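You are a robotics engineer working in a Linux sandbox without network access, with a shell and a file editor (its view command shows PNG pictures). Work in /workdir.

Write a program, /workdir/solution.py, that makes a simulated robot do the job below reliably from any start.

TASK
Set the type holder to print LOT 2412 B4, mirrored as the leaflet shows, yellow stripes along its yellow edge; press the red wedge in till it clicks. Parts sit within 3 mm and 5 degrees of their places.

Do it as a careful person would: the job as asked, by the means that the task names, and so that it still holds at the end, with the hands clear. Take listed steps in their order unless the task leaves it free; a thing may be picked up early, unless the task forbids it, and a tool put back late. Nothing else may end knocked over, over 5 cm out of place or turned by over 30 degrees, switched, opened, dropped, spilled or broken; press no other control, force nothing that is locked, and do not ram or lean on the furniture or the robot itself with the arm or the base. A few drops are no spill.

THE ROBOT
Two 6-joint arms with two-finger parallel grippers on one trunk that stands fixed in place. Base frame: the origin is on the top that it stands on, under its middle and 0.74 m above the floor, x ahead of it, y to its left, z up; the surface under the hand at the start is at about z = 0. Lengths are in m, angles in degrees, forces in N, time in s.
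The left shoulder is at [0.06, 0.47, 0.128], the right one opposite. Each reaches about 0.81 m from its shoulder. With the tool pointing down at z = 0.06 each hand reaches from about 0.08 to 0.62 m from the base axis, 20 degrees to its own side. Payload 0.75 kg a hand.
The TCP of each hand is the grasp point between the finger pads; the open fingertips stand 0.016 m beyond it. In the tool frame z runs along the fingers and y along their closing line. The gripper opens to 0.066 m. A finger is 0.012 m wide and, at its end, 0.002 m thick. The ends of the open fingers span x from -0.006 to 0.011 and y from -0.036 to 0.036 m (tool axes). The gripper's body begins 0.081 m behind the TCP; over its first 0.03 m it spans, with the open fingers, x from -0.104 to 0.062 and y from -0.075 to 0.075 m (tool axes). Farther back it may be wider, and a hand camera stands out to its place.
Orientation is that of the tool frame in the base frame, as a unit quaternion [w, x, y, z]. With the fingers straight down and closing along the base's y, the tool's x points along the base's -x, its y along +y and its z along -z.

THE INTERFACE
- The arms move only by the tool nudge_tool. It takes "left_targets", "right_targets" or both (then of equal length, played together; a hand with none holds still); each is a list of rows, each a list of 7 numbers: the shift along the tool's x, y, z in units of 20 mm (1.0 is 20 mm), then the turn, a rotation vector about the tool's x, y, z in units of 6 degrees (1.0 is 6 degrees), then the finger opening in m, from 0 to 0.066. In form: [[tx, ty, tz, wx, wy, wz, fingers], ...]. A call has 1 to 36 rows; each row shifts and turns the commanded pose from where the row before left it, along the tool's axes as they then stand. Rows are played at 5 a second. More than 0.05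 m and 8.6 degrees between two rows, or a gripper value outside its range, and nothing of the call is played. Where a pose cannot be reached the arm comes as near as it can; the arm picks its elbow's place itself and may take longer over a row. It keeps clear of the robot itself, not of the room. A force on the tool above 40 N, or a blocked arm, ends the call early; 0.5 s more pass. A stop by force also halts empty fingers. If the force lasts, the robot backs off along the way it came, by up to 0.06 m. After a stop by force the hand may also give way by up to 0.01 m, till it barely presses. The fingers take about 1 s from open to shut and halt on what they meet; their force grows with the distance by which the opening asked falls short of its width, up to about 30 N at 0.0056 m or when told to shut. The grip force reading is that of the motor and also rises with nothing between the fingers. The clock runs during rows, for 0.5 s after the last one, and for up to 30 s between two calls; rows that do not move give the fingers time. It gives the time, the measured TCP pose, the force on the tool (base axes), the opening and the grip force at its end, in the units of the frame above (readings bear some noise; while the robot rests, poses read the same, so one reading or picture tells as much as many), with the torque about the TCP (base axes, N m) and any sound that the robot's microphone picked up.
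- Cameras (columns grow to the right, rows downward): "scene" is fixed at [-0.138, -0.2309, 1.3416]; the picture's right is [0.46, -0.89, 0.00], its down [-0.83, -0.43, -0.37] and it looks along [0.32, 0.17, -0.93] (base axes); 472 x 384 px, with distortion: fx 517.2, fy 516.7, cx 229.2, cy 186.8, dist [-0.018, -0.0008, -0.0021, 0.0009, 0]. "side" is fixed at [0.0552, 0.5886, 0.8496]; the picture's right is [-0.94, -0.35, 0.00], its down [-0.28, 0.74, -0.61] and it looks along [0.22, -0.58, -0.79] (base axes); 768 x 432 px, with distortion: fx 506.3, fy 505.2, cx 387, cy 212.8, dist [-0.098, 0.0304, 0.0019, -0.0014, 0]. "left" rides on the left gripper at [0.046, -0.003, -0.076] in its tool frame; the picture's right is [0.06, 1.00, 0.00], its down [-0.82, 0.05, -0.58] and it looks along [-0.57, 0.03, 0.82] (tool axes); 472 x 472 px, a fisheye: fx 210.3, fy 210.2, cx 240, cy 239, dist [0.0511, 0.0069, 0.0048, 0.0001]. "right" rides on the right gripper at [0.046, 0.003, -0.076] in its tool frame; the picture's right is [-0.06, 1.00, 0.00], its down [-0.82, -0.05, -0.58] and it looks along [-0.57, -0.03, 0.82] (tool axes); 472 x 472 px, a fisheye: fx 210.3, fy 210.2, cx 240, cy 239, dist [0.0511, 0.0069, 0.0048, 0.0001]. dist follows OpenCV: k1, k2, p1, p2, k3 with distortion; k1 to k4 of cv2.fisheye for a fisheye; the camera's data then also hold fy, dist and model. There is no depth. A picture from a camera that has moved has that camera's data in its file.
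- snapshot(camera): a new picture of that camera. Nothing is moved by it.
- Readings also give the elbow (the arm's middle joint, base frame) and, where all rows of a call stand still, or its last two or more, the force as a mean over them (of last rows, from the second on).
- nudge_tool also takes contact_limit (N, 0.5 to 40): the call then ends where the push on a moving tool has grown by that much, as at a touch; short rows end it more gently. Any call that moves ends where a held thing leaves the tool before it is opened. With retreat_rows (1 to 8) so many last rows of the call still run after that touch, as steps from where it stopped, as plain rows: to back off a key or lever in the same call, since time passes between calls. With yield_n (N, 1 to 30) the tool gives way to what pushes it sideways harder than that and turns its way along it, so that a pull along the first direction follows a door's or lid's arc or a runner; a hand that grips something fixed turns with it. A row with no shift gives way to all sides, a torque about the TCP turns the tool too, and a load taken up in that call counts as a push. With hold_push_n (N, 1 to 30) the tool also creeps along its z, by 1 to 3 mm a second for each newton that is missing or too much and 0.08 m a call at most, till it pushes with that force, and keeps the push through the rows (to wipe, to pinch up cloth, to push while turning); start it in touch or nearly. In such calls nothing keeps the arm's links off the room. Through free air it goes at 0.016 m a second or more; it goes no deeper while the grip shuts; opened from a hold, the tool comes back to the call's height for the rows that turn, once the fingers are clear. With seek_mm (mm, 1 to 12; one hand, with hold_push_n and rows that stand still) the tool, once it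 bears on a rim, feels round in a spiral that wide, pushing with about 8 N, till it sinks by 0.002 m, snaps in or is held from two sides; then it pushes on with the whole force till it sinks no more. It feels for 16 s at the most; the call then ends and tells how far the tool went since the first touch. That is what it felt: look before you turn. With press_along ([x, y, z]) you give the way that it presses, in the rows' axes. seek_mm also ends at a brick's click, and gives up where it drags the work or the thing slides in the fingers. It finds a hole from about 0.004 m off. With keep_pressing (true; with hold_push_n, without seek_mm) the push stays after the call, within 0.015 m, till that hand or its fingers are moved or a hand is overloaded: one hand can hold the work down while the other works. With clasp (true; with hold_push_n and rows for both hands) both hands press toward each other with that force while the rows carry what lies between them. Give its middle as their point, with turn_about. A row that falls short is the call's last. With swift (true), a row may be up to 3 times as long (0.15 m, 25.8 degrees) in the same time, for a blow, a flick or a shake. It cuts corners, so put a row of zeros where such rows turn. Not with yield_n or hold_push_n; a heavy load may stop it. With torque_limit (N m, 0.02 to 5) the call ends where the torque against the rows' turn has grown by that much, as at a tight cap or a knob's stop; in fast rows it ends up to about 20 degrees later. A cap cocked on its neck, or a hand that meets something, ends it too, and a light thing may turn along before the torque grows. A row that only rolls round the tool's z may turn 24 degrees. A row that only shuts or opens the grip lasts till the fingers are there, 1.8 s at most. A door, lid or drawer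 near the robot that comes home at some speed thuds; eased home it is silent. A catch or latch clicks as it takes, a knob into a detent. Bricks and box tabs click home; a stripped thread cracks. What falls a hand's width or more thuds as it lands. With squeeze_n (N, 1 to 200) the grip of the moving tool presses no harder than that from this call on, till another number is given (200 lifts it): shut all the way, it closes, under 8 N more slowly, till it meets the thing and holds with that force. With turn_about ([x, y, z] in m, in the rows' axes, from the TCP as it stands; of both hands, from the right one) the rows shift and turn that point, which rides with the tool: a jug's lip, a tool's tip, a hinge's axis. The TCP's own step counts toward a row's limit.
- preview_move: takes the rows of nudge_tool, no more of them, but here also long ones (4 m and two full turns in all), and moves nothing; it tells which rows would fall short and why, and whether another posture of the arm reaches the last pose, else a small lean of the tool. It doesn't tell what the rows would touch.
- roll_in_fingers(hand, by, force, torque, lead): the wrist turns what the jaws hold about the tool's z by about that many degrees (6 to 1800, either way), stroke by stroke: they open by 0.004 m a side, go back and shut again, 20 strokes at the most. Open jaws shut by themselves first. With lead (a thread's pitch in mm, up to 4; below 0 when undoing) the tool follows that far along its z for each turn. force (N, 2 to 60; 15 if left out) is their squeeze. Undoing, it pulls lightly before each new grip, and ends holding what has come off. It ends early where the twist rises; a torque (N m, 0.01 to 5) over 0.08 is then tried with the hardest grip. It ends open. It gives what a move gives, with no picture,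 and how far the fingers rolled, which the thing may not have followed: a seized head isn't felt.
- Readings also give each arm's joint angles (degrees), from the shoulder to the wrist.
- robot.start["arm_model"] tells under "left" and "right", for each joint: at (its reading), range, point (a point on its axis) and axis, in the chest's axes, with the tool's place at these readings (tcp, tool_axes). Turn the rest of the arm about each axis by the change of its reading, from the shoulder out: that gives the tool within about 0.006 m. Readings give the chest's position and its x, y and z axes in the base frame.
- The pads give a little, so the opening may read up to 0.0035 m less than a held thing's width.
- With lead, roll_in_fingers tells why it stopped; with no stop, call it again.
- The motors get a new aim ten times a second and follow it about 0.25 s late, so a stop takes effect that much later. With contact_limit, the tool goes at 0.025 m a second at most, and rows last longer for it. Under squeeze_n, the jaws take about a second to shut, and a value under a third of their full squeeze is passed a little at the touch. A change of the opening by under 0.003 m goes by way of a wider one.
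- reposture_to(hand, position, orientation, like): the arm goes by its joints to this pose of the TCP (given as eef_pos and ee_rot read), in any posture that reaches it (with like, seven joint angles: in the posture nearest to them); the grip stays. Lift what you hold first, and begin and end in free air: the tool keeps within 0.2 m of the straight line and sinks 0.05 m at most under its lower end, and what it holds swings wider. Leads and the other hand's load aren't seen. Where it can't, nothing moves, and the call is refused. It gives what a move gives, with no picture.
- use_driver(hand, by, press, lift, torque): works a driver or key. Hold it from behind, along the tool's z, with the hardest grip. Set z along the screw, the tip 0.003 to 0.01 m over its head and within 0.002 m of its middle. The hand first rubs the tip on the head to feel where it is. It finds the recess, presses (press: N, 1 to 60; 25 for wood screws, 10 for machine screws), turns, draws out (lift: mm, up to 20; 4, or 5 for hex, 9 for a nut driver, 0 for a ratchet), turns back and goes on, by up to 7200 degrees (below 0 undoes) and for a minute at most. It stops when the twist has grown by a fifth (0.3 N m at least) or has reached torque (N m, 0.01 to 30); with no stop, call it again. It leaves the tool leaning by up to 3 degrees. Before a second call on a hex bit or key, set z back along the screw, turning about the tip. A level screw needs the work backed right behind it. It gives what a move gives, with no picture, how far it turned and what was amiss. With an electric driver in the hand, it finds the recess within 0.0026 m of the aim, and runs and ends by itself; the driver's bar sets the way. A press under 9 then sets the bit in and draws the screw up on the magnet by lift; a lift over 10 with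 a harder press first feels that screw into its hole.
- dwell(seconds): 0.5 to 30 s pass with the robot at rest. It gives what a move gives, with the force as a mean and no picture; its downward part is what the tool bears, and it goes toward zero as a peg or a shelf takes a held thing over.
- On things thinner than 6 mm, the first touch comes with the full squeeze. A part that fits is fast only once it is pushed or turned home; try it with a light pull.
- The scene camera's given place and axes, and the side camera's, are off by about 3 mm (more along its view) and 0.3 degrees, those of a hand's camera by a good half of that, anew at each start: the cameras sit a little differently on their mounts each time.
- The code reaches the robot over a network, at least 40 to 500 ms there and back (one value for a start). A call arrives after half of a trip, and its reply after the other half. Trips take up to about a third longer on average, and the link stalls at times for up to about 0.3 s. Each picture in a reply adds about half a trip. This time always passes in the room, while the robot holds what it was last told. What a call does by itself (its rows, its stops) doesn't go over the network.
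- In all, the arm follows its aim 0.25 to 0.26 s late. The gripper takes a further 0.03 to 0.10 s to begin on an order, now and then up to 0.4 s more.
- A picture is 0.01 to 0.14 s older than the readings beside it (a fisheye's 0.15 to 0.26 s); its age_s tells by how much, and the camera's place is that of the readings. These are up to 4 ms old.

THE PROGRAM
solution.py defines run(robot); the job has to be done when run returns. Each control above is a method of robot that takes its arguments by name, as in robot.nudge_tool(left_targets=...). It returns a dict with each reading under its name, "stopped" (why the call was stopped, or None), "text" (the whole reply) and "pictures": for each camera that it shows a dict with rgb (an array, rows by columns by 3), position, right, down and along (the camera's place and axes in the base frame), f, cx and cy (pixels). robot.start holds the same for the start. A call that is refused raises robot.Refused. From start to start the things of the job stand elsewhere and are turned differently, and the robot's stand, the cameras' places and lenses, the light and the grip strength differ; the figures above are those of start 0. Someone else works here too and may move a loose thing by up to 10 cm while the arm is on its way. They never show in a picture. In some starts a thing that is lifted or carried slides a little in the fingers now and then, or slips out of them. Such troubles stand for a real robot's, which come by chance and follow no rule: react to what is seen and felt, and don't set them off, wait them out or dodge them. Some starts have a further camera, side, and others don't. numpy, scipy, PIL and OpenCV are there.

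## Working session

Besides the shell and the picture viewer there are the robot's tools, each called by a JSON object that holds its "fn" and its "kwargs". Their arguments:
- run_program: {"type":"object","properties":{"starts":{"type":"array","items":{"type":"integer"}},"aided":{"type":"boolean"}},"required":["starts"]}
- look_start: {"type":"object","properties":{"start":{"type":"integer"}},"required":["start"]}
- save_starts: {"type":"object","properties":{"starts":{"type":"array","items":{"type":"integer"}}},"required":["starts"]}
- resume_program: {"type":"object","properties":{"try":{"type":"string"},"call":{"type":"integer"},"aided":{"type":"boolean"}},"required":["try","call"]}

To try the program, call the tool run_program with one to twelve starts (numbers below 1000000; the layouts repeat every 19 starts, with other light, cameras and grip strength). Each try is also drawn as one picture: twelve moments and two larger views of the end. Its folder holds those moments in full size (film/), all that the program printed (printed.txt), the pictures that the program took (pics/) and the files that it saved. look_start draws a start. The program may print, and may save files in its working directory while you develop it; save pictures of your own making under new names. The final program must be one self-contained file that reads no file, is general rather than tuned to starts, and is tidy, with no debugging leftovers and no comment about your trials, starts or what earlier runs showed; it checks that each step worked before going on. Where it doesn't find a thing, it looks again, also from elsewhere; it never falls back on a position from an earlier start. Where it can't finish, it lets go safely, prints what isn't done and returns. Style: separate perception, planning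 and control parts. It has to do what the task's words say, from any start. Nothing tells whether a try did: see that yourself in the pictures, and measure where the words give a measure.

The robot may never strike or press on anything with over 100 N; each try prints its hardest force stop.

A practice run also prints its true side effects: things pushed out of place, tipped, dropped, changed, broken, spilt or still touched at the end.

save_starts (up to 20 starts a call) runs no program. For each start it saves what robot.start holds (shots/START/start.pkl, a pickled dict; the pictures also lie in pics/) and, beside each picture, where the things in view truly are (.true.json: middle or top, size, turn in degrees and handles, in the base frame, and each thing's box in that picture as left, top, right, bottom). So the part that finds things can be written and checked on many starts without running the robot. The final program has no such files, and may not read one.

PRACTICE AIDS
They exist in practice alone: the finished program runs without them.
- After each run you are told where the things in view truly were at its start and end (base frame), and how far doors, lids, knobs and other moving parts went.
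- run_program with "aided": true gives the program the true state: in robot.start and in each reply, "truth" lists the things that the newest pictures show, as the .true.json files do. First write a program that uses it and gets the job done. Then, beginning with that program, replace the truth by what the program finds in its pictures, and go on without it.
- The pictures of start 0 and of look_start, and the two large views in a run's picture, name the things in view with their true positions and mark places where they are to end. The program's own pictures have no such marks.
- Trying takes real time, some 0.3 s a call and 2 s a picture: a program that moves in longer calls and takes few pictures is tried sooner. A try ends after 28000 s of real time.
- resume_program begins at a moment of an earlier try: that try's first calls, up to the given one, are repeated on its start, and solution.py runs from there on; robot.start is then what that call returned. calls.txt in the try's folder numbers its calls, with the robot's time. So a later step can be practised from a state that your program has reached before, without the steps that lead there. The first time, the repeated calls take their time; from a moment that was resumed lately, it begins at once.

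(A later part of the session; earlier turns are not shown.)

View /workdir/v/a.png

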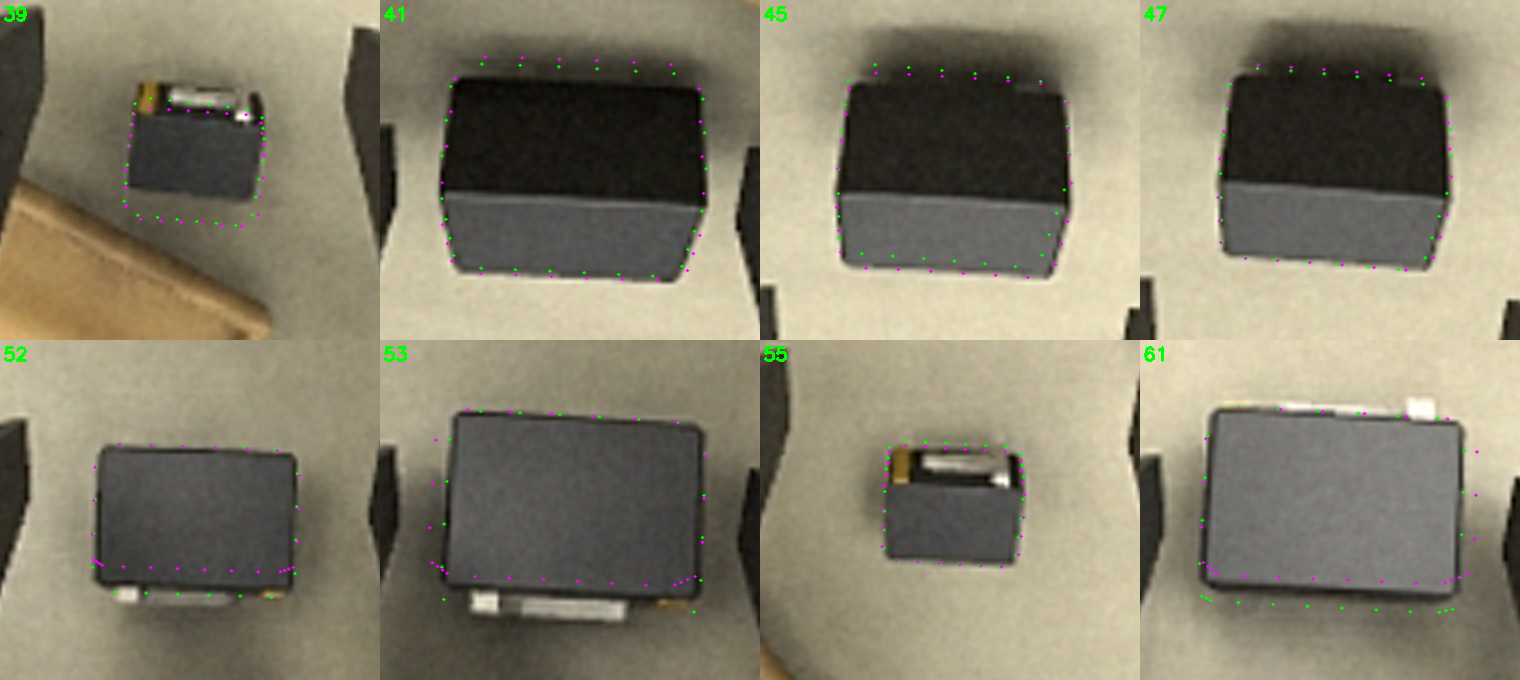

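```bash
cd /workdir; ls; wc -l src/*; ls runs
```

```text
build.py
exp
mont.py
pics
runs
shots
solution.py
src
start0
up.py
v
   142 src/a_geom.py
   105 src/b_arm.py
   178 src/c_looks.py
   248 src/d_sight.py
   306 src/e_find.py
   148 src/f_map.py
   186 src/g_world.py
   240 src/h_plan.py
    95 src/i_arm.py
   399 src/j_job.py
  2047 total
002_start5
003_start0
004_start0
005_start0
006_start0
007_start0
008_start0
009_start10
009_start13
009_start3
009_start5
010_start0
010_start3
011_start0
011_start1
011_start3
011_start5
```

```bash
cd /workdir; cat src/a_geom.py src/b_arm.py src/c_looks.py
```

```text
import copy
import itertools
import math
from dataclasses import dataclass, field, replace

import cv2
import numpy as np
from scipy.spatial.transform import Rotation

MM = 1e-3
DEG = np.pi / 180
X, Y, Z = np.eye(3)
IDENTITY = np.eye(4)


# ---------------------------------------------------------------- geometry

def turn(vector):
    """Rotation matrix of a rotation vector."""
    return cv2.Rodrigues(np.asarray(vector, float))[0]


def turn_vector(matrix):
    """Rotation vector of a rotation matrix."""
    (a, b, c), (d, e, f), (g, h, i) = matrix.tolist()
    sine, cosine = math.hypot(h - f, c - g, d - b) / 2, (a + e + i - 1) / 2
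    if cosine < -0.9:
        return Rotation.from_matrix(matrix).as_rotvec()
    return np.array([h - f, c - g, d - b]) * (math.atan2(sine, cosine) / max(2 * sine, 1e-12))


def frame(rotation=None, position=(0, 0, 0)):
    pose = IDENTITY.copy()
    if rotation is not None:
        pose[:3, :3] = rotation
    pose[:3, 3] = position
    return pose


def flat_frame(x, y, z, yaw):
    return frame(turn(Z * yaw), (x, y, z))


def inverse(pose):
    return frame(pose[:3, :3].T, -pose[:3, :3].T @ pose[:3, 3])


def apply(pose, points):
    return np.asarray(points) @ pose[:3, :3].T + pose[:3, 3]


def stepped(pose, step):
    """The pose shifted (first three numbers) and turned (last three) in its own axes."""
    return pose @ frame(turn(step[3:]), step[:3])


def difference(a, b):
    """The step that leads from pose a to pose b."""
    d = inverse(a) @ b
    return np.concatenate([d[:3, 3], turn_vector(d[:3, :3])])


def moved(pose, shift):
    """The pose shifted in the outer axes."""
    return frame(pose[:3, :3], pose[:3, 3] + shift)


def skew(v):
    return np.array([[0, -v[2], v[1]], [v[2], 0, -v[0]], [-v[1], v[0], 0]])


def step_map(pose):
    """Matrix that turns a step of a frame into the step of `pose`, which rides on it."""
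    matrix = np.zeros((6, 6))
    matrix[:3, :3] = matrix[3:, 3:] = pose[:3, :3].T
    matrix[:3, 3:] = -pose[:3, :3].T @ skew(pose[:3, 3])
    return matrix


def wrap(angle):
    return (angle + np.pi) % (2 * np.pi) - np.pi


def heading(vector):
    return np.arctan2(vector[1], vector[0])


def unit(vector):
    return vector / np.maximum(np.linalg.norm(vector, axis=-1, keepdims=True), 1e-12)


def apart(a, b):
    """Level distance between two poses."""
    return math.hypot(a[0, 3] - b[0, 3], a[1, 3] - b[1, 3])


def spread(shift, angle):
    """Covariance of a step, from its deviations in mm and degrees."""
    return np.diag(np.r_[np.ones(3) * shift * MM, np.ones(3) * angle * DEG] ** 2)


@dataclass
class Box:
    pose: np.ndarray
    half: np.ndarray

    def holds(self, points, margin=0.0):
        return (np.abs(apply(inverse(self.pose), points)) <= self.half + margin).all(-1)

    def hides(self, eye, points, margin=0.0):
        """Whether the lines from the eye to the points pass through the box."""
        back = inverse(self.pose)
        start = apply(back, eye)
        way = apply(back, points) - start
        way[np.abs(way) < 1e-9] = 1e-9
        reach = np.sign(way) * (self.half + margin)
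        enter, leave = ((-reach - start) / way).max(-1), ((reach - start) / way).min(-1)
        return (enter < leave) & (enter < 1) & (leave > 0)

    def corners(self):
        return apply(self.pose, np.array(list(itertools.product((-1, 1), repeat=3))) * self.half)

    def placed(self, pose):
        return Box(pose @ self.pose, self.half)


def span(low, high):
    """The box between two corners, given in mm."""
    low, high = np.array(low) * MM, np.array(high) * MM
    return Box(frame(None, (low + high) / 2), np.abs(high - low) / 2)


def gaps(first, second):
    """Widest gap along any separating axis, between each box of one list and each of another."""
    a, b = np.array([box.pose for box in first])[:, None], np.array([box.pose for box in second])[None]
    own, other = np.broadcast_arrays(a[..., :3, :3].swapaxes(-1, -2), b[..., :3, :3].swapaxes(-1, -2))
    crossed = np.cross(own[..., :, None, :], other[..., None, :, :]).reshape(len(first), len(second), 9, 3)
    axes = np.concatenate([own, other, unit(crossed)], 2)
    extent = np.abs(axes @ own.swapaxes(-1, -2)) @ np.array([box.half for box in first])[:, None, :, None] \
        + np.abs(axes @ other.swapaxes(-1, -2)) @ np.array([box.half for box in second])[None, :, :, None]
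    gap = np.abs(axes @ (a - b)[..., :3, 3:]) - extent
    return np.where(extent > 1e-6, gap, -np.inf).max((2, 3))


# ---------------------------------------------------------------- arm model

PAD = np.array([3.5, 0, 12]) * MM


class Kinematics:
    """An arm's nominal chain, and the errors by which the real arm departs from it.

    The errors are six joint offsets, a step of the arm's foot and a step of the hand camera on its mount.
    `mend` corrects what they left unexplained in the newest picture.
    """

    ERROR_SPREAD = np.r_[[2.5 * DEG] * 6, [6 * MM] * 3, [1 * DEG] * 3, [2 * MM] * 3, [0.25 * DEG] * 3]
    UPPER_ARM, FOREARM, HAND, ELBOW_CRANK = 0.306, 0.3, 0.2, 11.3 * DEG

    def __init__(self, start, hand):
        model, chest, used = start["arm_model"][hand], np.array(start["chest position"]), [0, 1, 3, 4, 5, 6]
        self.home = np.radians(model["at"])[used]
        self.limits = np.radians(model["range"])[used]
        self.points = np.array(model["point"])[used] + chest
        self.axes = unit(np.array(model["axis"])[used])
        self.shoulder = self.points[1]
        self.tool = frame(Rotation.from_matrix(np.array(model["tool_axes"]).T).as_matrix(), model["tcp"] + chest)
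        self.mount = inverse(self.tool) @ camera_frame(start["pictures"][hand])
        self.errors, self.mend = np.zeros(18), IDENTITY

    def chain(self, joints):
        """The nominal tool pose, and a point and an axis for each joint."""
        link, points, axes = np.eye(4), [], []
        for point, axis, angle in zip(self.points, self.axes, joints - self.home):
            points.append(apply(link, point))
            axes.append(link[:3, :3] @ axis)
            rotation = turn(axis * angle)
            link = link @ frame(rotation, point - rotation @ point)
        return link @ self.tool, np.array(points), np.array(axes)

    def nominal(self, joints):
        return self.chain(joints)[0]

    def jacobian(self, joints):
        """Shift and turn of the tool in base axes for each joint."""
        pose, points, axes = self.chain(joints)
        return np.vstack([np.cross(axes, pose[:3, 3] - points).T, axes.T])

    def nominal_joints(self, pose, joints):
        """The joint angles near the given ones for a nominal tool pose, or None."""
        joints = np.array(joints, float)
        for _ in range(25):
            now, points, axes = self.chain(joints)
            miss = np.r_[pose[:3, 3] - now[:3, 3], self.HAND * turn_vector(pose[:3, :3] @ now[:3, :3].T)]
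            if np.linalg.norm(miss) < 1e-5:
                return joints
            slope = np.vstack([np.cross(axes, now[:3, 3] - points).T, self.HAND * axes.T])
            step = np.linalg.solve(slope.T @ slope + 1e-6 * np.eye(6), slope.T @ miss)
            joints += step * min(1, 0.4 / np.abs(step).max())
        return None

    def foot(self):
        rotation = turn(self.errors[9:12])
        return frame(rotation, self.points[0] - rotation @ self.points[0] + self.errors[6:9])

    def camera_mount(self):
        return stepped(self.mount, self.errors[12:])

    def pose(self, joints):
        """Where the tool truly is at these joint readings."""
        return self.mend @ self.foot() @ self.nominal(joints + self.errors[:6])

    def elbow(self, joints):
        return apply(self.foot(), self.chain(joints + self.errors[:6])[1][2])

    def camera(self, joints):
        """Where the camera truly is, and the step that each error gives it."""
        tool, points, axes = self.chain(joints + self.errors[:6])
        camera = tool @ self.camera_mount()
        pivots, axes = np.vstack([points, [self.points[0]] * 3]), np.vstack([axes, np.eye(3)])
        turns = np.hstack([np.cross(axes, camera[:3, 3] - pivots) @ camera[:3, :3], axes @ camera[:3, :3]])
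        shifts = np.hstack([camera[:3, :3], np.zeros((3, 3))])
        return self.foot() @ camera, np.vstack([turns[:6], shifts, turns[6:], np.eye(6)]).T

    def joints_for(self, pose):
        """The joint readings at which the tool truly has this pose, elbow up, or None."""
        pose = inverse(self.mend @ self.foot()) @ pose
        wrist = apply(pose, -self.HAND * Z) - self.shoulder
        span = np.linalg.norm(wrist)
        if not 0.12 < span < 0.597:
            return None
        a, b, sign = self.UPPER_ARM, self.FOREARM, self.axes[0, 2]
        lean = np.arctan2(np.hypot(*wrist[:2]), wrist[2]) - np.arccos((a * a + span * span - b * b) / (2 * a * span))
        bend = np.pi - np.arccos((a * a + b * b - span * span) / (2 * a * b))
        roll = wrap(heading(wrist) - heading(pose[:3, 1]) + np.pi / 2)
        seed = [sign * heading(wrist), lean - self.ELBOW_CRANK, bend + self.ELBOW_CRANK, 0, np.pi - lean - bend, sign * roll]
        joints = self.nominal_joints(pose, seed)
        if joints is None:
            return None
        joints = wrap(joints - self.errors[:6])
        inside = (joints > self.limits[:, 0] + 4 * DEG) & (joints < self.limits[:, 1] - 4 * DEG)
        return joints if inside.all() and joints[4] > 12 * DEG else None


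def camera_frame(picture):
    axes = np.array([picture["right"], picture["down"], picture["along"]]).T
    return frame(Rotation.from_matrix(axes).as_matrix(), picture["position"])


# ---------------------------------------------------------------- perception: what the things look like

DARK, YELLOW, RED, LIGHT, ANY, UNSEEN = range(6)
TINTS = np.array([[-0.3, -0.5, -0.2], [0.5, 0.5, -1.0], [1.0, -1.0, 0.0]], np.float32)

GLYPHS = "LOTB1243578"
LETTERING = ("""
.+#+.......... .....+##++.... .++++++++++++. +####+++++.... .....+##+..... ....++##++.... ..............
+###+......... ...########... +############+ ###########+.. ...+#####..... ...########... .......####+..
+###+......... ..##########.. +############+ ############+. ..#######..... ..##########.. ......#####+..
+###+......... .+####++####+. .++++####+++.. ####....+###+. .+#######..... .+####++####+. .....+#####+..
+###+......... .###+....+###. .....+###..... ####.....####. .###+####..... .####....####. .....######+..
+###+......... +###......###+ .....####..... ####.....###+. .+...####..... .++++....####. ....#######+..
####+......... +###......+### .....+###..... ####....+###+. .....####..... ........+###+. ...+###.###+..
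####+......... ###+......+### .....+###..... ###########+.. .....####..... ........####+. ...###..###+..
####+......... ###+.......### .....+###..... ###########+.. .....####..... .......####+.. ..+##+..###+..
####+......... ###+.......### .....+###..... ############+. .....####..... ......#####... .+###...###+..
####+......... ###+......+### .....+###..... ####.....+###. .....####..... ....+#####.... .###....###+..
####+......... +##+......+##+ .....+###..... ####......###+ .....####..... ...+####+..... +###...+###+..
####+......... +###......###+ .....+###..... ####......#### .....####..... ..+####+...... +############+
#####......... .###+....+###. .....+###..... ####......###+ .....####..... ..####+....... +############+
+#####+++++#+. .+####++####+. .....+###..... ####+++++####+ ....+####..... .+####+++++++. .++++++#####+.
+############# ..#########+.. .....+###..... ############+. .###########+. .############. ........###...
+############# ...+######+... .....+###..... ###########+.. .############. .############. ........###...
.++++++++++++. .....+#++..... ......+++..... ++++++++++.... .+##########+. .+########+++. ........+#+...
""", """
.....++++..... ..+++++++++... .+##########+. ....++##++....
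...########... .+##########.. .############. ..+########+..
..##########.. .+#########+.. .############. ..##########..
.+####++####+. .+###+........ ....+++++###+. .+###+..+###+.
.+###...+###+. .####......... ........+###.. .+###....###+.
.........###+. .####......... ........###+.. .+###....###+.
........####.. .########+.... .......####... ..###+..+###..
......+####+.. .##########... ......+###+... ..+########+..
.....######... .###########.. ......####.... ...########...
.....######+.. .+###+.+####+. .....+###+.... ..##########..
......++####.. .........####. .....####..... .+###...+####.
.........####. .........####. ....+###+..... .###+....+###.
..++.....####. .........####. ....+###...... .###+....+###.
.####....####. .###+...+####. ....####...... .####....####.
.#####++####+. .#####++####+. ....####...... .#####++#####.
..##########.. .+#########+.. ...+####...... ..##########..
...########+.. ..+#######+... ...+###+...... ...########...
....++##++.... ....+++++..... ....+++....... .....++++.....
""")
FACES = np.concatenate([
    np.array([[[".+#".index(c) / 2 for c in word[::-1]] for word in line.split()] for line in block.strip().split("\n")])
    for block in LETTERING], axis=1).transpose(0, 2, 1)
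FACE_CELL = 1.5 * MM
FACE_YAWS = np.arange(36) * 10 * DEG


def turned_faces():
    """For each yaw, on a square of cells: each glyph's lightness, then the stripe's yellowness; and the face's cells."""
    stripe = np.pad(np.ones((4, 14, 1)), ((22, 0), (0, 0), (0, 0)))
    layers = np.dstack([np.pad(FACES, ((2, 6), (0, 0), (0, 0))) + 0.8 * stripe, stripe])
    layers = np.dstack([cv2.GaussianBlur(layers, (0, 0), 1.3), np.ones((26, 14))]).astype(np.float32)
    x, y = np.meshgrid(*[np.arange(-10, 11) * FACE_CELL / MM] * 2)
    patterns, covers = [], []
    for cos, sin in zip(np.cos(FACE_YAWS), np.sin(FACE_YAWS)):
        cells = cv2.remap(layers, np.float32(6.5 + cos * x + sin * y), np.float32(12.7 + sin * x - cos * y), cv2.INTER_NEAREST)
        cells = cells.reshape(x.size, -1).T
        cells, cover = cells[:-1], cells[-1]
        cells = (cells - cells.sum(1, keepdims=True) / cover.sum()) * cover
        patterns.append(unit(cells))
        covers.append(cover)
    return np.array(patterns), np.array(covers)


FACE_PATTERNS, FACE_COVERS = turned_faces()


class Form:
    """A box in one way of resting, with sample points on its edges. Its frame lies in the middle of its foot."""

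    def __init__(self, kind, rest, size, outline, crease=UNSEEN, pitch=5 * MM):
        self.kind, self.rest, self.size, self.pitch = kind, rest, np.array(size) * MM, pitch
        self.middle, self.directed, self.rows = Z * self.size[2] / 2, False, []
        halves = np.diag(self.size / 2)
        self.add_face(2 * self.middle, halves[0], halves[1], Z, outline, crease)
        for axis, sign in itertools.product((0, 1), (-1, 1)):
            self.add_face(self.middle + sign * halves[axis], halves[1 - axis], halves[2], sign * unit(halves[axis]), outline, UNSEEN)

    def add_face(self, middle, first, second, normal, outline, crease, marking=False):
        for out, along in (first, second), (-first, second), (second, first), (-second, first):
            length = 2 * np.linalg.norm(along)
            count = max(2, round(length / self.pitch))
            for share in ((np.arange(count) + 0.5) / count * 2 - 1) * max(0.3, 1 - 2 * MM / length):
                beyond = normal if marking else unit(out)
                self.rows.append((middle + out + share * along, unit(along), unit(out), normal, beyond, outline, crease, marking))
        self.tabulate()

    def tabulate(self):
        self.points, self.along, self.out, self.normal, self.beyond, self.outline, self.crease, self.marking = map(np.array, zip(*self.rows))

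    def handled(self, height, sections):
        """Adds a dark round handle along y, from the radius at each of some places."""
        for (y, radius), angle, side in itertools.product(sections, np.arange(-8, 9) * 20 * DEG, (-10 * DEG, 10 * DEG)):
            out, own, other = (turn(Y * (angle + more)) @ Z for more in (0, side, -side))
            self.rows.append(((Y * y + Z * height + out * radius) * MM, Y, out, own, other, DARK, UNSEEN, False))
        self.tabulate()
        return self

    def marked(self, y, size, tint):
        """Adds a rectangle on the top. A marking off the middle tells the form's two ends apart."""
        self.add_face(2 * self.middle + Y * y * MM, X * size[0] / 2 * MM, Y * size[1] / 2 * MM, Z, tint, tint, True)
        self.directed |= y != 0
        return self

    def only_along(self, axis):
        """The form with none but the edges that run along an axis."""
        form = copy.copy(self)
        form.rows = [row for row in self.rows if abs(row[1] @ axis) > 0.5]
        form.tabulate()
        return form

    def edges_from(self, eye):
        """The samples that show from this point, and the tint by which each stands out."""
        sight = unit(eye - self.points)
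        own, other = (sight * self.normal).sum(1), (sight * self.beyond).sum(1)
        tint = np.where(other < 0.04, self.outline, self.crease)
        index = np.nonzero((own > 0.04) & (tint != UNSEEN))[0]
        return index, tint[index]

    def box(self, pose):
        return Box(pose @ frame(None, self.middle), self.size / 2)


def resting_forms(kind, size, outline, crease=UNSEEN):
    """A piece standing, on its side and on its end. In the last two its top faces along the form's x."""
    across, along, up = size
    return [Form(kind, rest, shape, outline, crease)
            for rest, shape in (("upright", size), ("side", (up, along, across)), ("end", (up, across, along)))]


TYPE_SIZE = (15.6, 27.6, 20.4)
FORMS = {
    "type": resting_forms("type", TYPE_SIZE, DARK) + [Form("type", "down", TYPE_SIZE, DARK)],
    "space": resting_forms("space", (9.4, 27.2, 17.8), ANY, ANY),
    "wedge": resting_forms("wedge", (15.4, 27.4, 24.4), RED),
}
STRIPE_Y = -11.1
FORMS["type"][0].marked(STRIPE_Y, (14.5, 4.1), YELLOW)
HOLDER = Form("holder", "upright", (205.4, 52.4, 21.8), ANY, ANY, 9 * MM).marked(-21.4, (182, 5.1), YELLOW).marked(0, (182.6, 29.6), DARK)
HOLDER.handled(10.4, [(33, 3.6), (40, 3.6), (56, 7.5), (65, 7.7), (74, 7.9), (83, 8.15), (92, 8.4)])
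HOLDER_SIDES, HOLDER_ENDS = HOLDER.only_along(X), HOLDER.only_along(Y)
FLOOR, RIM = 14 * MM, 22 * MM


def upright_form(label):
    return FORMS.get(label, FORMS["type"])[0]


LEAFLET_FACE = frame(turn(X * 60 * DEG))
LEAFLET_PRINT = np.float32([[".-+#".index(c) for c in line] for line in """
.---------+--..--.-------...
.----..-----..---.----.-....
........--...------.......-.
.....-.....-.........--.....
..-..+...----++...------....
.-++++--.----++-..----+++-..
..+++++#--------..-----+++..
....------...--...-...-----.
-...------.......--.....---.
.....+..........-.........-.
.---+#-....------....-++.--.
.--+++++-..--++++--..++++++-
.----++++..-++++++-..++++++-
.....-----...---------------
-.......+-....+.....-.--....
........----..+.......--....
....--..--##+#++--....--....
....+++++-++#####+-++++++++.
....-++++-..---+++.+#++++++.
----------------------------
""".split()])
```

```bash
cd /workdir; cat src/d_sight.py; 
```

```text
# ---------------------------------------------------------------- perception: one picture

def contrasts(change):
    """A change of the three tints, as the five ways in which an edge can stand out."""
    return np.concatenate([change, -change[..., :1], np.linalg.norm(change, axis=-1, keepdims=True)], -1)


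def brightness(tints):
    return np.maximum(25 - tints[..., DARK], 10)


class View:
    """A picture, and the pose from which it is believed to have been taken."""

    def __init__(self, picture, pose, doubt=(3 * MM, 0.3 * DEG), mount=None, width=None):
        self.tints = cv2.GaussianBlur(picture["rgb"].astype(np.float32), (0, 0), 0.6) @ TINTS.T
        self.focal, self.middle = np.array([picture["f"], picture["fy"]]), np.array([picture["cx"], picture["cy"]])
        self.lens, self.fisheye = picture["dist"], picture["model"] == "fisheye"
        self.pose, self.doubt, self.screens, self.load = pose, doubt, [], None
        self.fingers = None if mount is None else finger_outline(mount, width)

    @property
    def eye(self):
        return self.pose[:3, 3]

    def pixels(self, points):
        x, y, z = np.moveaxis(apply(inverse(self.pose), points), -1, 0)
        if self.fisheye:
            off = np.maximum(np.hypot(x, y), 1e-9)
            angle = np.arctan2(off, z)
            scale = angle / off * np.polyval(np.r_[self.lens[::-1], 1], angle * angle)
            return np.stack([x * scale, y * scale], -1) * self.focal + self.middle
        k1, k2, p1, p2, k3 = self.lens
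        x, y = np.clip(np.stack([x, y]) / np.maximum(z, 1e-3), -1.2, 1.2)
        square = x * x + y * y
        scale = np.polyval([k3, k2, k1, 1], square) + 2 * (p1 * y + p2 * x)
        return np.stack([x * scale + p2 * square, y * scale + p1 * square], -1) * self.focal + self.middle

    def frames(self, points, pixels=None):
        """Whether the points lie in the picture, clear of the hand and of what it holds."""
        pixels = self.pixels(points) if pixels is None else pixels
        shown = ((pixels > 4) & (pixels < np.array(self.tints.shape[1::-1]) - 5)).all(-1)
        if self.fingers is not None:
            shown &= np.linalg.norm(pixels - self.middle, axis=-1) < 1.17 * self.focal[0]
            shown &= ~behind_fingers(unit(apply(inverse(self.pose), points)), self.fingers)
        if self.load is not None:
            shown &= ~self.load.placed(self.pose).hides(self.eye, points, 1.5 * MM)
        return shown

    def shows(self, points, pixels=None, screens=()):
        """Whether the points lie in the picture with nothing known in front of them."""
        shown = self.frames(points, pixels)
        for box in self.screens + list(screens):
            shown &= ~box.hides(self.eye, points, 1.2 * MM)
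        return shown

    def sample(self, pixels):
        flat = pixels.reshape(-1, pixels.shape[-2], 2).astype(np.float32)
        tints = cv2.remap(self.tints, flat, None, cv2.INTER_CUBIC, borderMode=cv2.BORDER_REPLICATE)
        return tints.reshape(pixels.shape[:-1] + (3,))

    def flatten(self, middle, count, cell, screens=()):
        """The picture on a level grid round a point: tints, where they are known, and the grid's points."""
        steps = np.arange(-count, count + 1) * cell
        points = middle + np.stack(np.meshgrid(steps, steps, [0.0]), -1)[:, :, 0]
        pixels = self.pixels(points)
        return self.sample(pixels), self.shows(points, pixels, screens), points


def finger_outline(mount, width):
    """Planes through the camera, in its axes, that bound what each finger hides."""
    corners = np.array([(-1, 0, 15), (-24.8, 6.3, -53), (8.5, 0, 15.5), (12.5, 17, -17), (20, 20, -35), (20, 60, -35), (0, 20, -40)])
    planes = []
    for side in (-1, 1):
        rays = apply(inverse(mount), (corners * MM + Y * width / 2) * (1, side, 1))
        normals = unit(np.cross(rays[[0, 2, 2, 4]], rays[[1, 3, 0, 5]]))
        planes.append(normals * np.sign(normals @ rays[6])[:, None])
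    return np.vstack(planes + [-mount[2, :3] - 0.25 * mount[0, :3]])


def behind_fingers(rays, planes):
    within = np.moveaxis(rays @ planes.T > -0.8 * DEG, -1, 0)
    return np.any([inner & (outer & tip | knuckle) for inner, outer, tip, knuckle in (within[:4], within[4:8])], 0) | within[8]


@dataclass(eq=False)
class Sighting:
    """A form fitted to a picture. `seen` and `weight` tell what the picture alone says of its pose to the camera."""
    form: Form
    pose: np.ndarray
    seen: np.ndarray
    weight: np.ndarray
    support: float
    weakest: float
    marked: float
    shown: float
    distance: float
    reading: np.ndarray = None
    merit: float = 0.0
    faced: bool = False

    def turn_round(self):
        """Swaps the two ends of a form that looks the same either way."""
        half = frame(turn(Z * np.pi))
        self.pose, self.seen = self.pose @ half, self.seen @ half
        self.weight = step_map(half) @ self.weight @ step_map(half).T


def coarse_poses(view, forms, middle, reach, cell, screens=(), yaw_step=10 * DEG):
    """For each form, the score and pose at which its edges best match the picture round a point on its level."""
    level = middle[2] + forms[0].size[2]
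    margin = int((max(np.linalg.norm(form.size) for form in forms) * 0.55 + 0.016) / cell)
    leeway = int(reach / cell)
    tints, known, _ = view.flatten(np.r_[middle[:2], level], margin + leeway, cell, screens)
    scale = cv2.GaussianBlur(brightness(tints), (0, 0), 3)[..., None] * 8
    dx, dy = cv2.Sobel(tints, -1, 1, 0) / scale, cv2.Sobel(tints, -1, 0, 1) / scale
    ways = np.arange(16) * np.pi / 8
    inward = np.stack([contrasts(-np.float32(np.cos(way)) * dx - np.float32(np.sin(way)) * dy) for way in ways])
    inward = np.maximum(inward - 0.5 * np.abs(np.roll(inward, 4, 0)), 0)
    maps = np.where(known[..., None], inward / (inward + 0.06), np.float32(0.2)).transpose(0, 3, 1, 2)
    windows = np.lib.stride_tricks.sliding_window_view(np.ascontiguousarray(maps), (2 * leeway + 1,) * 2, (2, 3))
    results = []
    for form in forms:
        best = -1, None
        for yaw in np.arange(0, np.pi * (1 + form.directed) - 1e-6, yaw_step):
            pose = flat_frame(*middle, yaw)
            index, tint = form.edges_from(apply(inverse(pose), view.eye))
            ends = apply(pose, form.points[index] + 1e-4 * np.stack([0 * form.out[index], form.along[index], form.out[index]]))
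            flat = (view.eye + (ends - view.eye) * (level - view.eye[2]) / (ends[..., 2:] - view.eye[2]))[..., :2]
            normal = (flat[1] - flat[0])[:, ::-1] * (1, -1)
            normal *= np.sign((normal * (flat[2] - flat[0])).sum(1))[:, None]
            way = np.round(heading(normal.T) / ways[1]).astype(int) % 16
            column, row = np.clip(np.round((flat[0] - middle[:2]) / cell).astype(int) + margin, 0, 2 * margin).T
            share = np.where(tint == YELLOW, 1.5, 1.0).astype(np.float32)
            score = np.tensordot(share / share.sum(), windows[way, tint, row, column], 1)
            if score.max() > best[0]:
                row, column = np.unravel_index(score.argmax(), score.shape)
                best = score.max(), moved(pose, np.array([column - leeway, row - leeway, 0]) * cell)
        results.append(best)
    return results


def coarse_faces(view, middle, reach):
    """Scores and poses of the two upright types, turned differently, whose faces best match the picture round a point."""
    leeway = int(reach / FACE_CELL)
    tints = view.flatten(middle + Z * TYPE_SIZE[2] * MM, 10 + leeway, FACE_CELL)[0]
    strokes = cv2.morphologyEx(tints[..., :2] * np.float32([-1, 1]), cv2.MORPH_TOPHAT, cv2.getStructuringElement(cv2.MORPH_ELLIPSE, (9, 9)))
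    windows = np.lib.stride_tricks.sliding_window_view(strokes, (21, 21), (0, 1)).reshape(-1, 2, 21 * 21).swapaxes(0, 1).copy()
    count = FACE_COVERS.sum(1)
    scatter = np.sqrt(np.maximum(windows ** 2 @ FACE_COVERS.T - (windows @ FACE_COVERS.T) ** 2 / count, 0) + 16 * count)
    glyph = (windows[0] @ FACE_PATTERNS[:, :-1].reshape(-1, 21 * 21).T).reshape(-1, len(FACE_YAWS), len(GLYPHS)).max(2)
    match = (glyph / scatter[0] + windows[1] @ FACE_PATTERNS[:, -1].T / scatter[1]) / 2
    for _ in range(2):
        row, column, yaw = np.unravel_index(match.argmax(), (2 * leeway + 1, 2 * leeway + 1, len(FACE_YAWS)))
        yield match.max(), flat_frame(*middle + np.array([column - leeway, row - leeway, 0]) * FACE_CELL, FACE_YAWS[yaw])
        match[:, np.abs(wrap(FACE_YAWS - FACE_YAWS[yaw])) < 45 * DEG] = 0


def fit_edges(view, form, guess, doubt, reaches=(3, 2.5, 2, 1.5, 1.5), screens=()):
    """Fits a form's edges to the picture, from a guess that is off by about `doubt` (a step). May give None.

    Two more unknowns take up how far blur and glare shift the outline and the markings outward.
    """
    prior = np.diag(1 / np.r_[doubt, 0.5, 0.5] ** 2)
    pose, swell = guess, np.zeros(2)
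    for reach in reaches:
        index, tint = form.edges_from(apply(inverse(pose), view.eye))
        points = apply(pose, form.points[index])
        pixels = view.pixels(points + 1e-5 * np.vstack([np.zeros(3), pose[:3, :3].T])[:, None])
        shown = view.shows(points, pixels[0], screens)
        if shown.sum() < 8:
            return None
        index, tint, pixels = index[shown], tint[shown], pixels[:, shown]
        slope = (pixels[1:] - pixels[0]).transpose(1, 2, 0) / 1e-5
        normal = unit(np.einsum("nij,nj->ni", slope, form.along[index]))[:, ::-1] * (1, -1)
        slope = np.einsum("ni,nij->nj", normal, slope)
        sign = np.sign((slope * form.out[index]).sum(1))[:, None]
        normal, slope = normal * sign, slope * sign
        group = np.stack([~form.marking[index], tint == YELLOW], 1)
        miss, strength = edge_offsets(view, pixels[0] + (group @ swell)[:, None] * normal, normal, tint, reach)
        on_ground = apply(pose, form.points[index])[:, 2] < pose[2, 3] + MM
        weight = np.where(on_ground, 0.25, 1) * strength / (1 + (miss / (0.3 * reach)) ** 2) / 0.4 ** 2
        rows = np.hstack([slope, np.cross(form.points[index], slope), group])
        matrix, pull = rows.T @ (rows * weight[:, None]), rows.T @ (weight * miss)
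        step = np.linalg.solve(matrix + prior, pull - prior @ np.r_[difference(guess, pose), swell])
        last, pose, swell = pose, stepped(pose, step[:6]), swell + step[6:]
    pull[6:] -= prior[6:, 6:] @ (swell - step[6:])
    drop = matrix[:6, 6:] @ np.linalg.inv(matrix[6:, 6:] + prior[6:, 6:])
    weight = matrix[:6, :6] - drop @ matrix[6:, :6] + np.linalg.inv(spread(100, 30))
    seen = inverse(view.pose) @ stepped(last, np.linalg.solve(weight, pull[:6] - drop @ pull[6:]))
    hits = strength * np.exp(-0.5 * (miss / 0.8) ** 2)
    quarter = np.round(heading(normal.T) / (np.pi / 2)) % 4
    weakest = min(hits[quarter == k].mean() for k in set(quarter) if (quarter == k).sum() > max(1, len(hits) / 14))
    marked = hits[tint == YELLOW].sum() / max((tint == YELLOW).sum(), 6)
    return Sighting(form, pose, seen, weight, hits.mean(), weakest, marked, shown.mean(), np.linalg.norm(pose[:3, 3] - view.eye))


def edge_offsets(view, pixels, normals, tint, reach):
    """How far out from each pixel the nearest clear edge lies, and how clear it is (0 to 1)."""
    steps = np.arange(-reach - 1, reach + 1.01, 0.5)
    tints = view.sample(pixels[:, None] + steps[:, None] * normals[:, None])
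    each = np.arange(len(pixels))
    fall = contrasts(tints[:, :-2] - tints[:, 2:])[each, :, tint]
    peak = (fall[:, 1:-1] >= fall[:, :-2]) & (fall[:, 1:-1] > fall[:, 2:])
    best = np.argmax(peak * fall[:, 1:-1] * np.exp(-0.5 * (steps[2:-2] / reach) ** 2), 1)
    before, top, after = (fall[each, best + k] for k in range(3))
    offset = steps[best + 2] + 0.25 * np.clip((before - after) / np.minimum(before - 2 * top + after, -1e-6), -1, 1)
    strength = peak[each, best] * np.maximum(top - 2, 0) / brightness(tints).mean(1)
    return offset, strength / (strength + 0.03)


def read_face(view, face, leeway=(1, 1), screens=()):
    """How well each glyph matches a type's face (frame in its middle), with the best match's shift. None if it is hidden."""
    face = face @ frame(None, 1.1 * MM * Z)
    corners = apply(face, np.array([(0, 0, 0), (1, 0, 0), (0, 1, 0)]) * MM)
    shifts = np.array(list(itertools.product(*(np.arange(-most, most + 0.01, 0.5) for most in leeway), [0.0])))
    grid = np.stack(np.meshgrid(np.arange(14) - 6.5, 11.7 - np.arange(20), [0.0]), -1).reshape(-1, 3)
    shown = view.shows(apply(face, grid * MM), None, screens)
    if shown.mean() < 0.8:
        return None
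    pixels = view.pixels(corners)
    blur = 1 / np.linalg.norm(pixels[1:] - pixels[0], axis=1)
    faces = cv2.GaussianBlur(np.pad(FACES, ((4, 4), (3, 3), (0, 0))), (0, 0), blur[0], None, blur[1])[3:-3, 3:-3]
    light = -view.sample(view.pixels(apply(face, (grid[shown] + shifts[:, None]) * MM)))[..., DARK]
    faces = faces.reshape(-1, len(GLYPHS))[shown].T
    match = unit(light - light.mean(1, keepdims=True)) @ unit(faces - faces.mean(1, keepdims=True)).T
    return match.max(0), shifts[match.argmax(0)] * MM


def colours(view, points):
    """Brightness, yellowness and redness at those of the points that show."""
    tints = view.sample(view.pixels(points))[view.shows(points)]
    return np.c_[brightness(tints), tints[:, 1:] / brightness(tints)[:, None]]


def face_colours(view, form, pose):
    """The colours on each face that shows, by the axis of its normal, and on the ground round the form."""
    eye, grid = apply(inverse(pose), view.eye), np.array(list(itertools.product((-1, -0.5, 0, 0.5, 1), repeat=3)))
    faces = {}
    for axis, normal in enumerate(np.diag(np.sign(eye))):
        points = (0.6 * grid[grid[:, axis] == 0] + normal) * form.size / 2 + form.middle
        if unit(eye - points.mean(0)) @ normal > 0.25:
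            faces[axis] = colours(view, apply(pose, points))
    ring = grid[(grid[:, 2] == 0) & (np.abs(grid).max(1) == 1)] * (form.size / 2 + 9 * MM)
    ring = ring[~form.box(IDENTITY).hides(eye, ring, 2 * MM)]
    return {axis: face for axis, face in faces.items() if len(face) > 8}, colours(view, apply(pose, ring))
```

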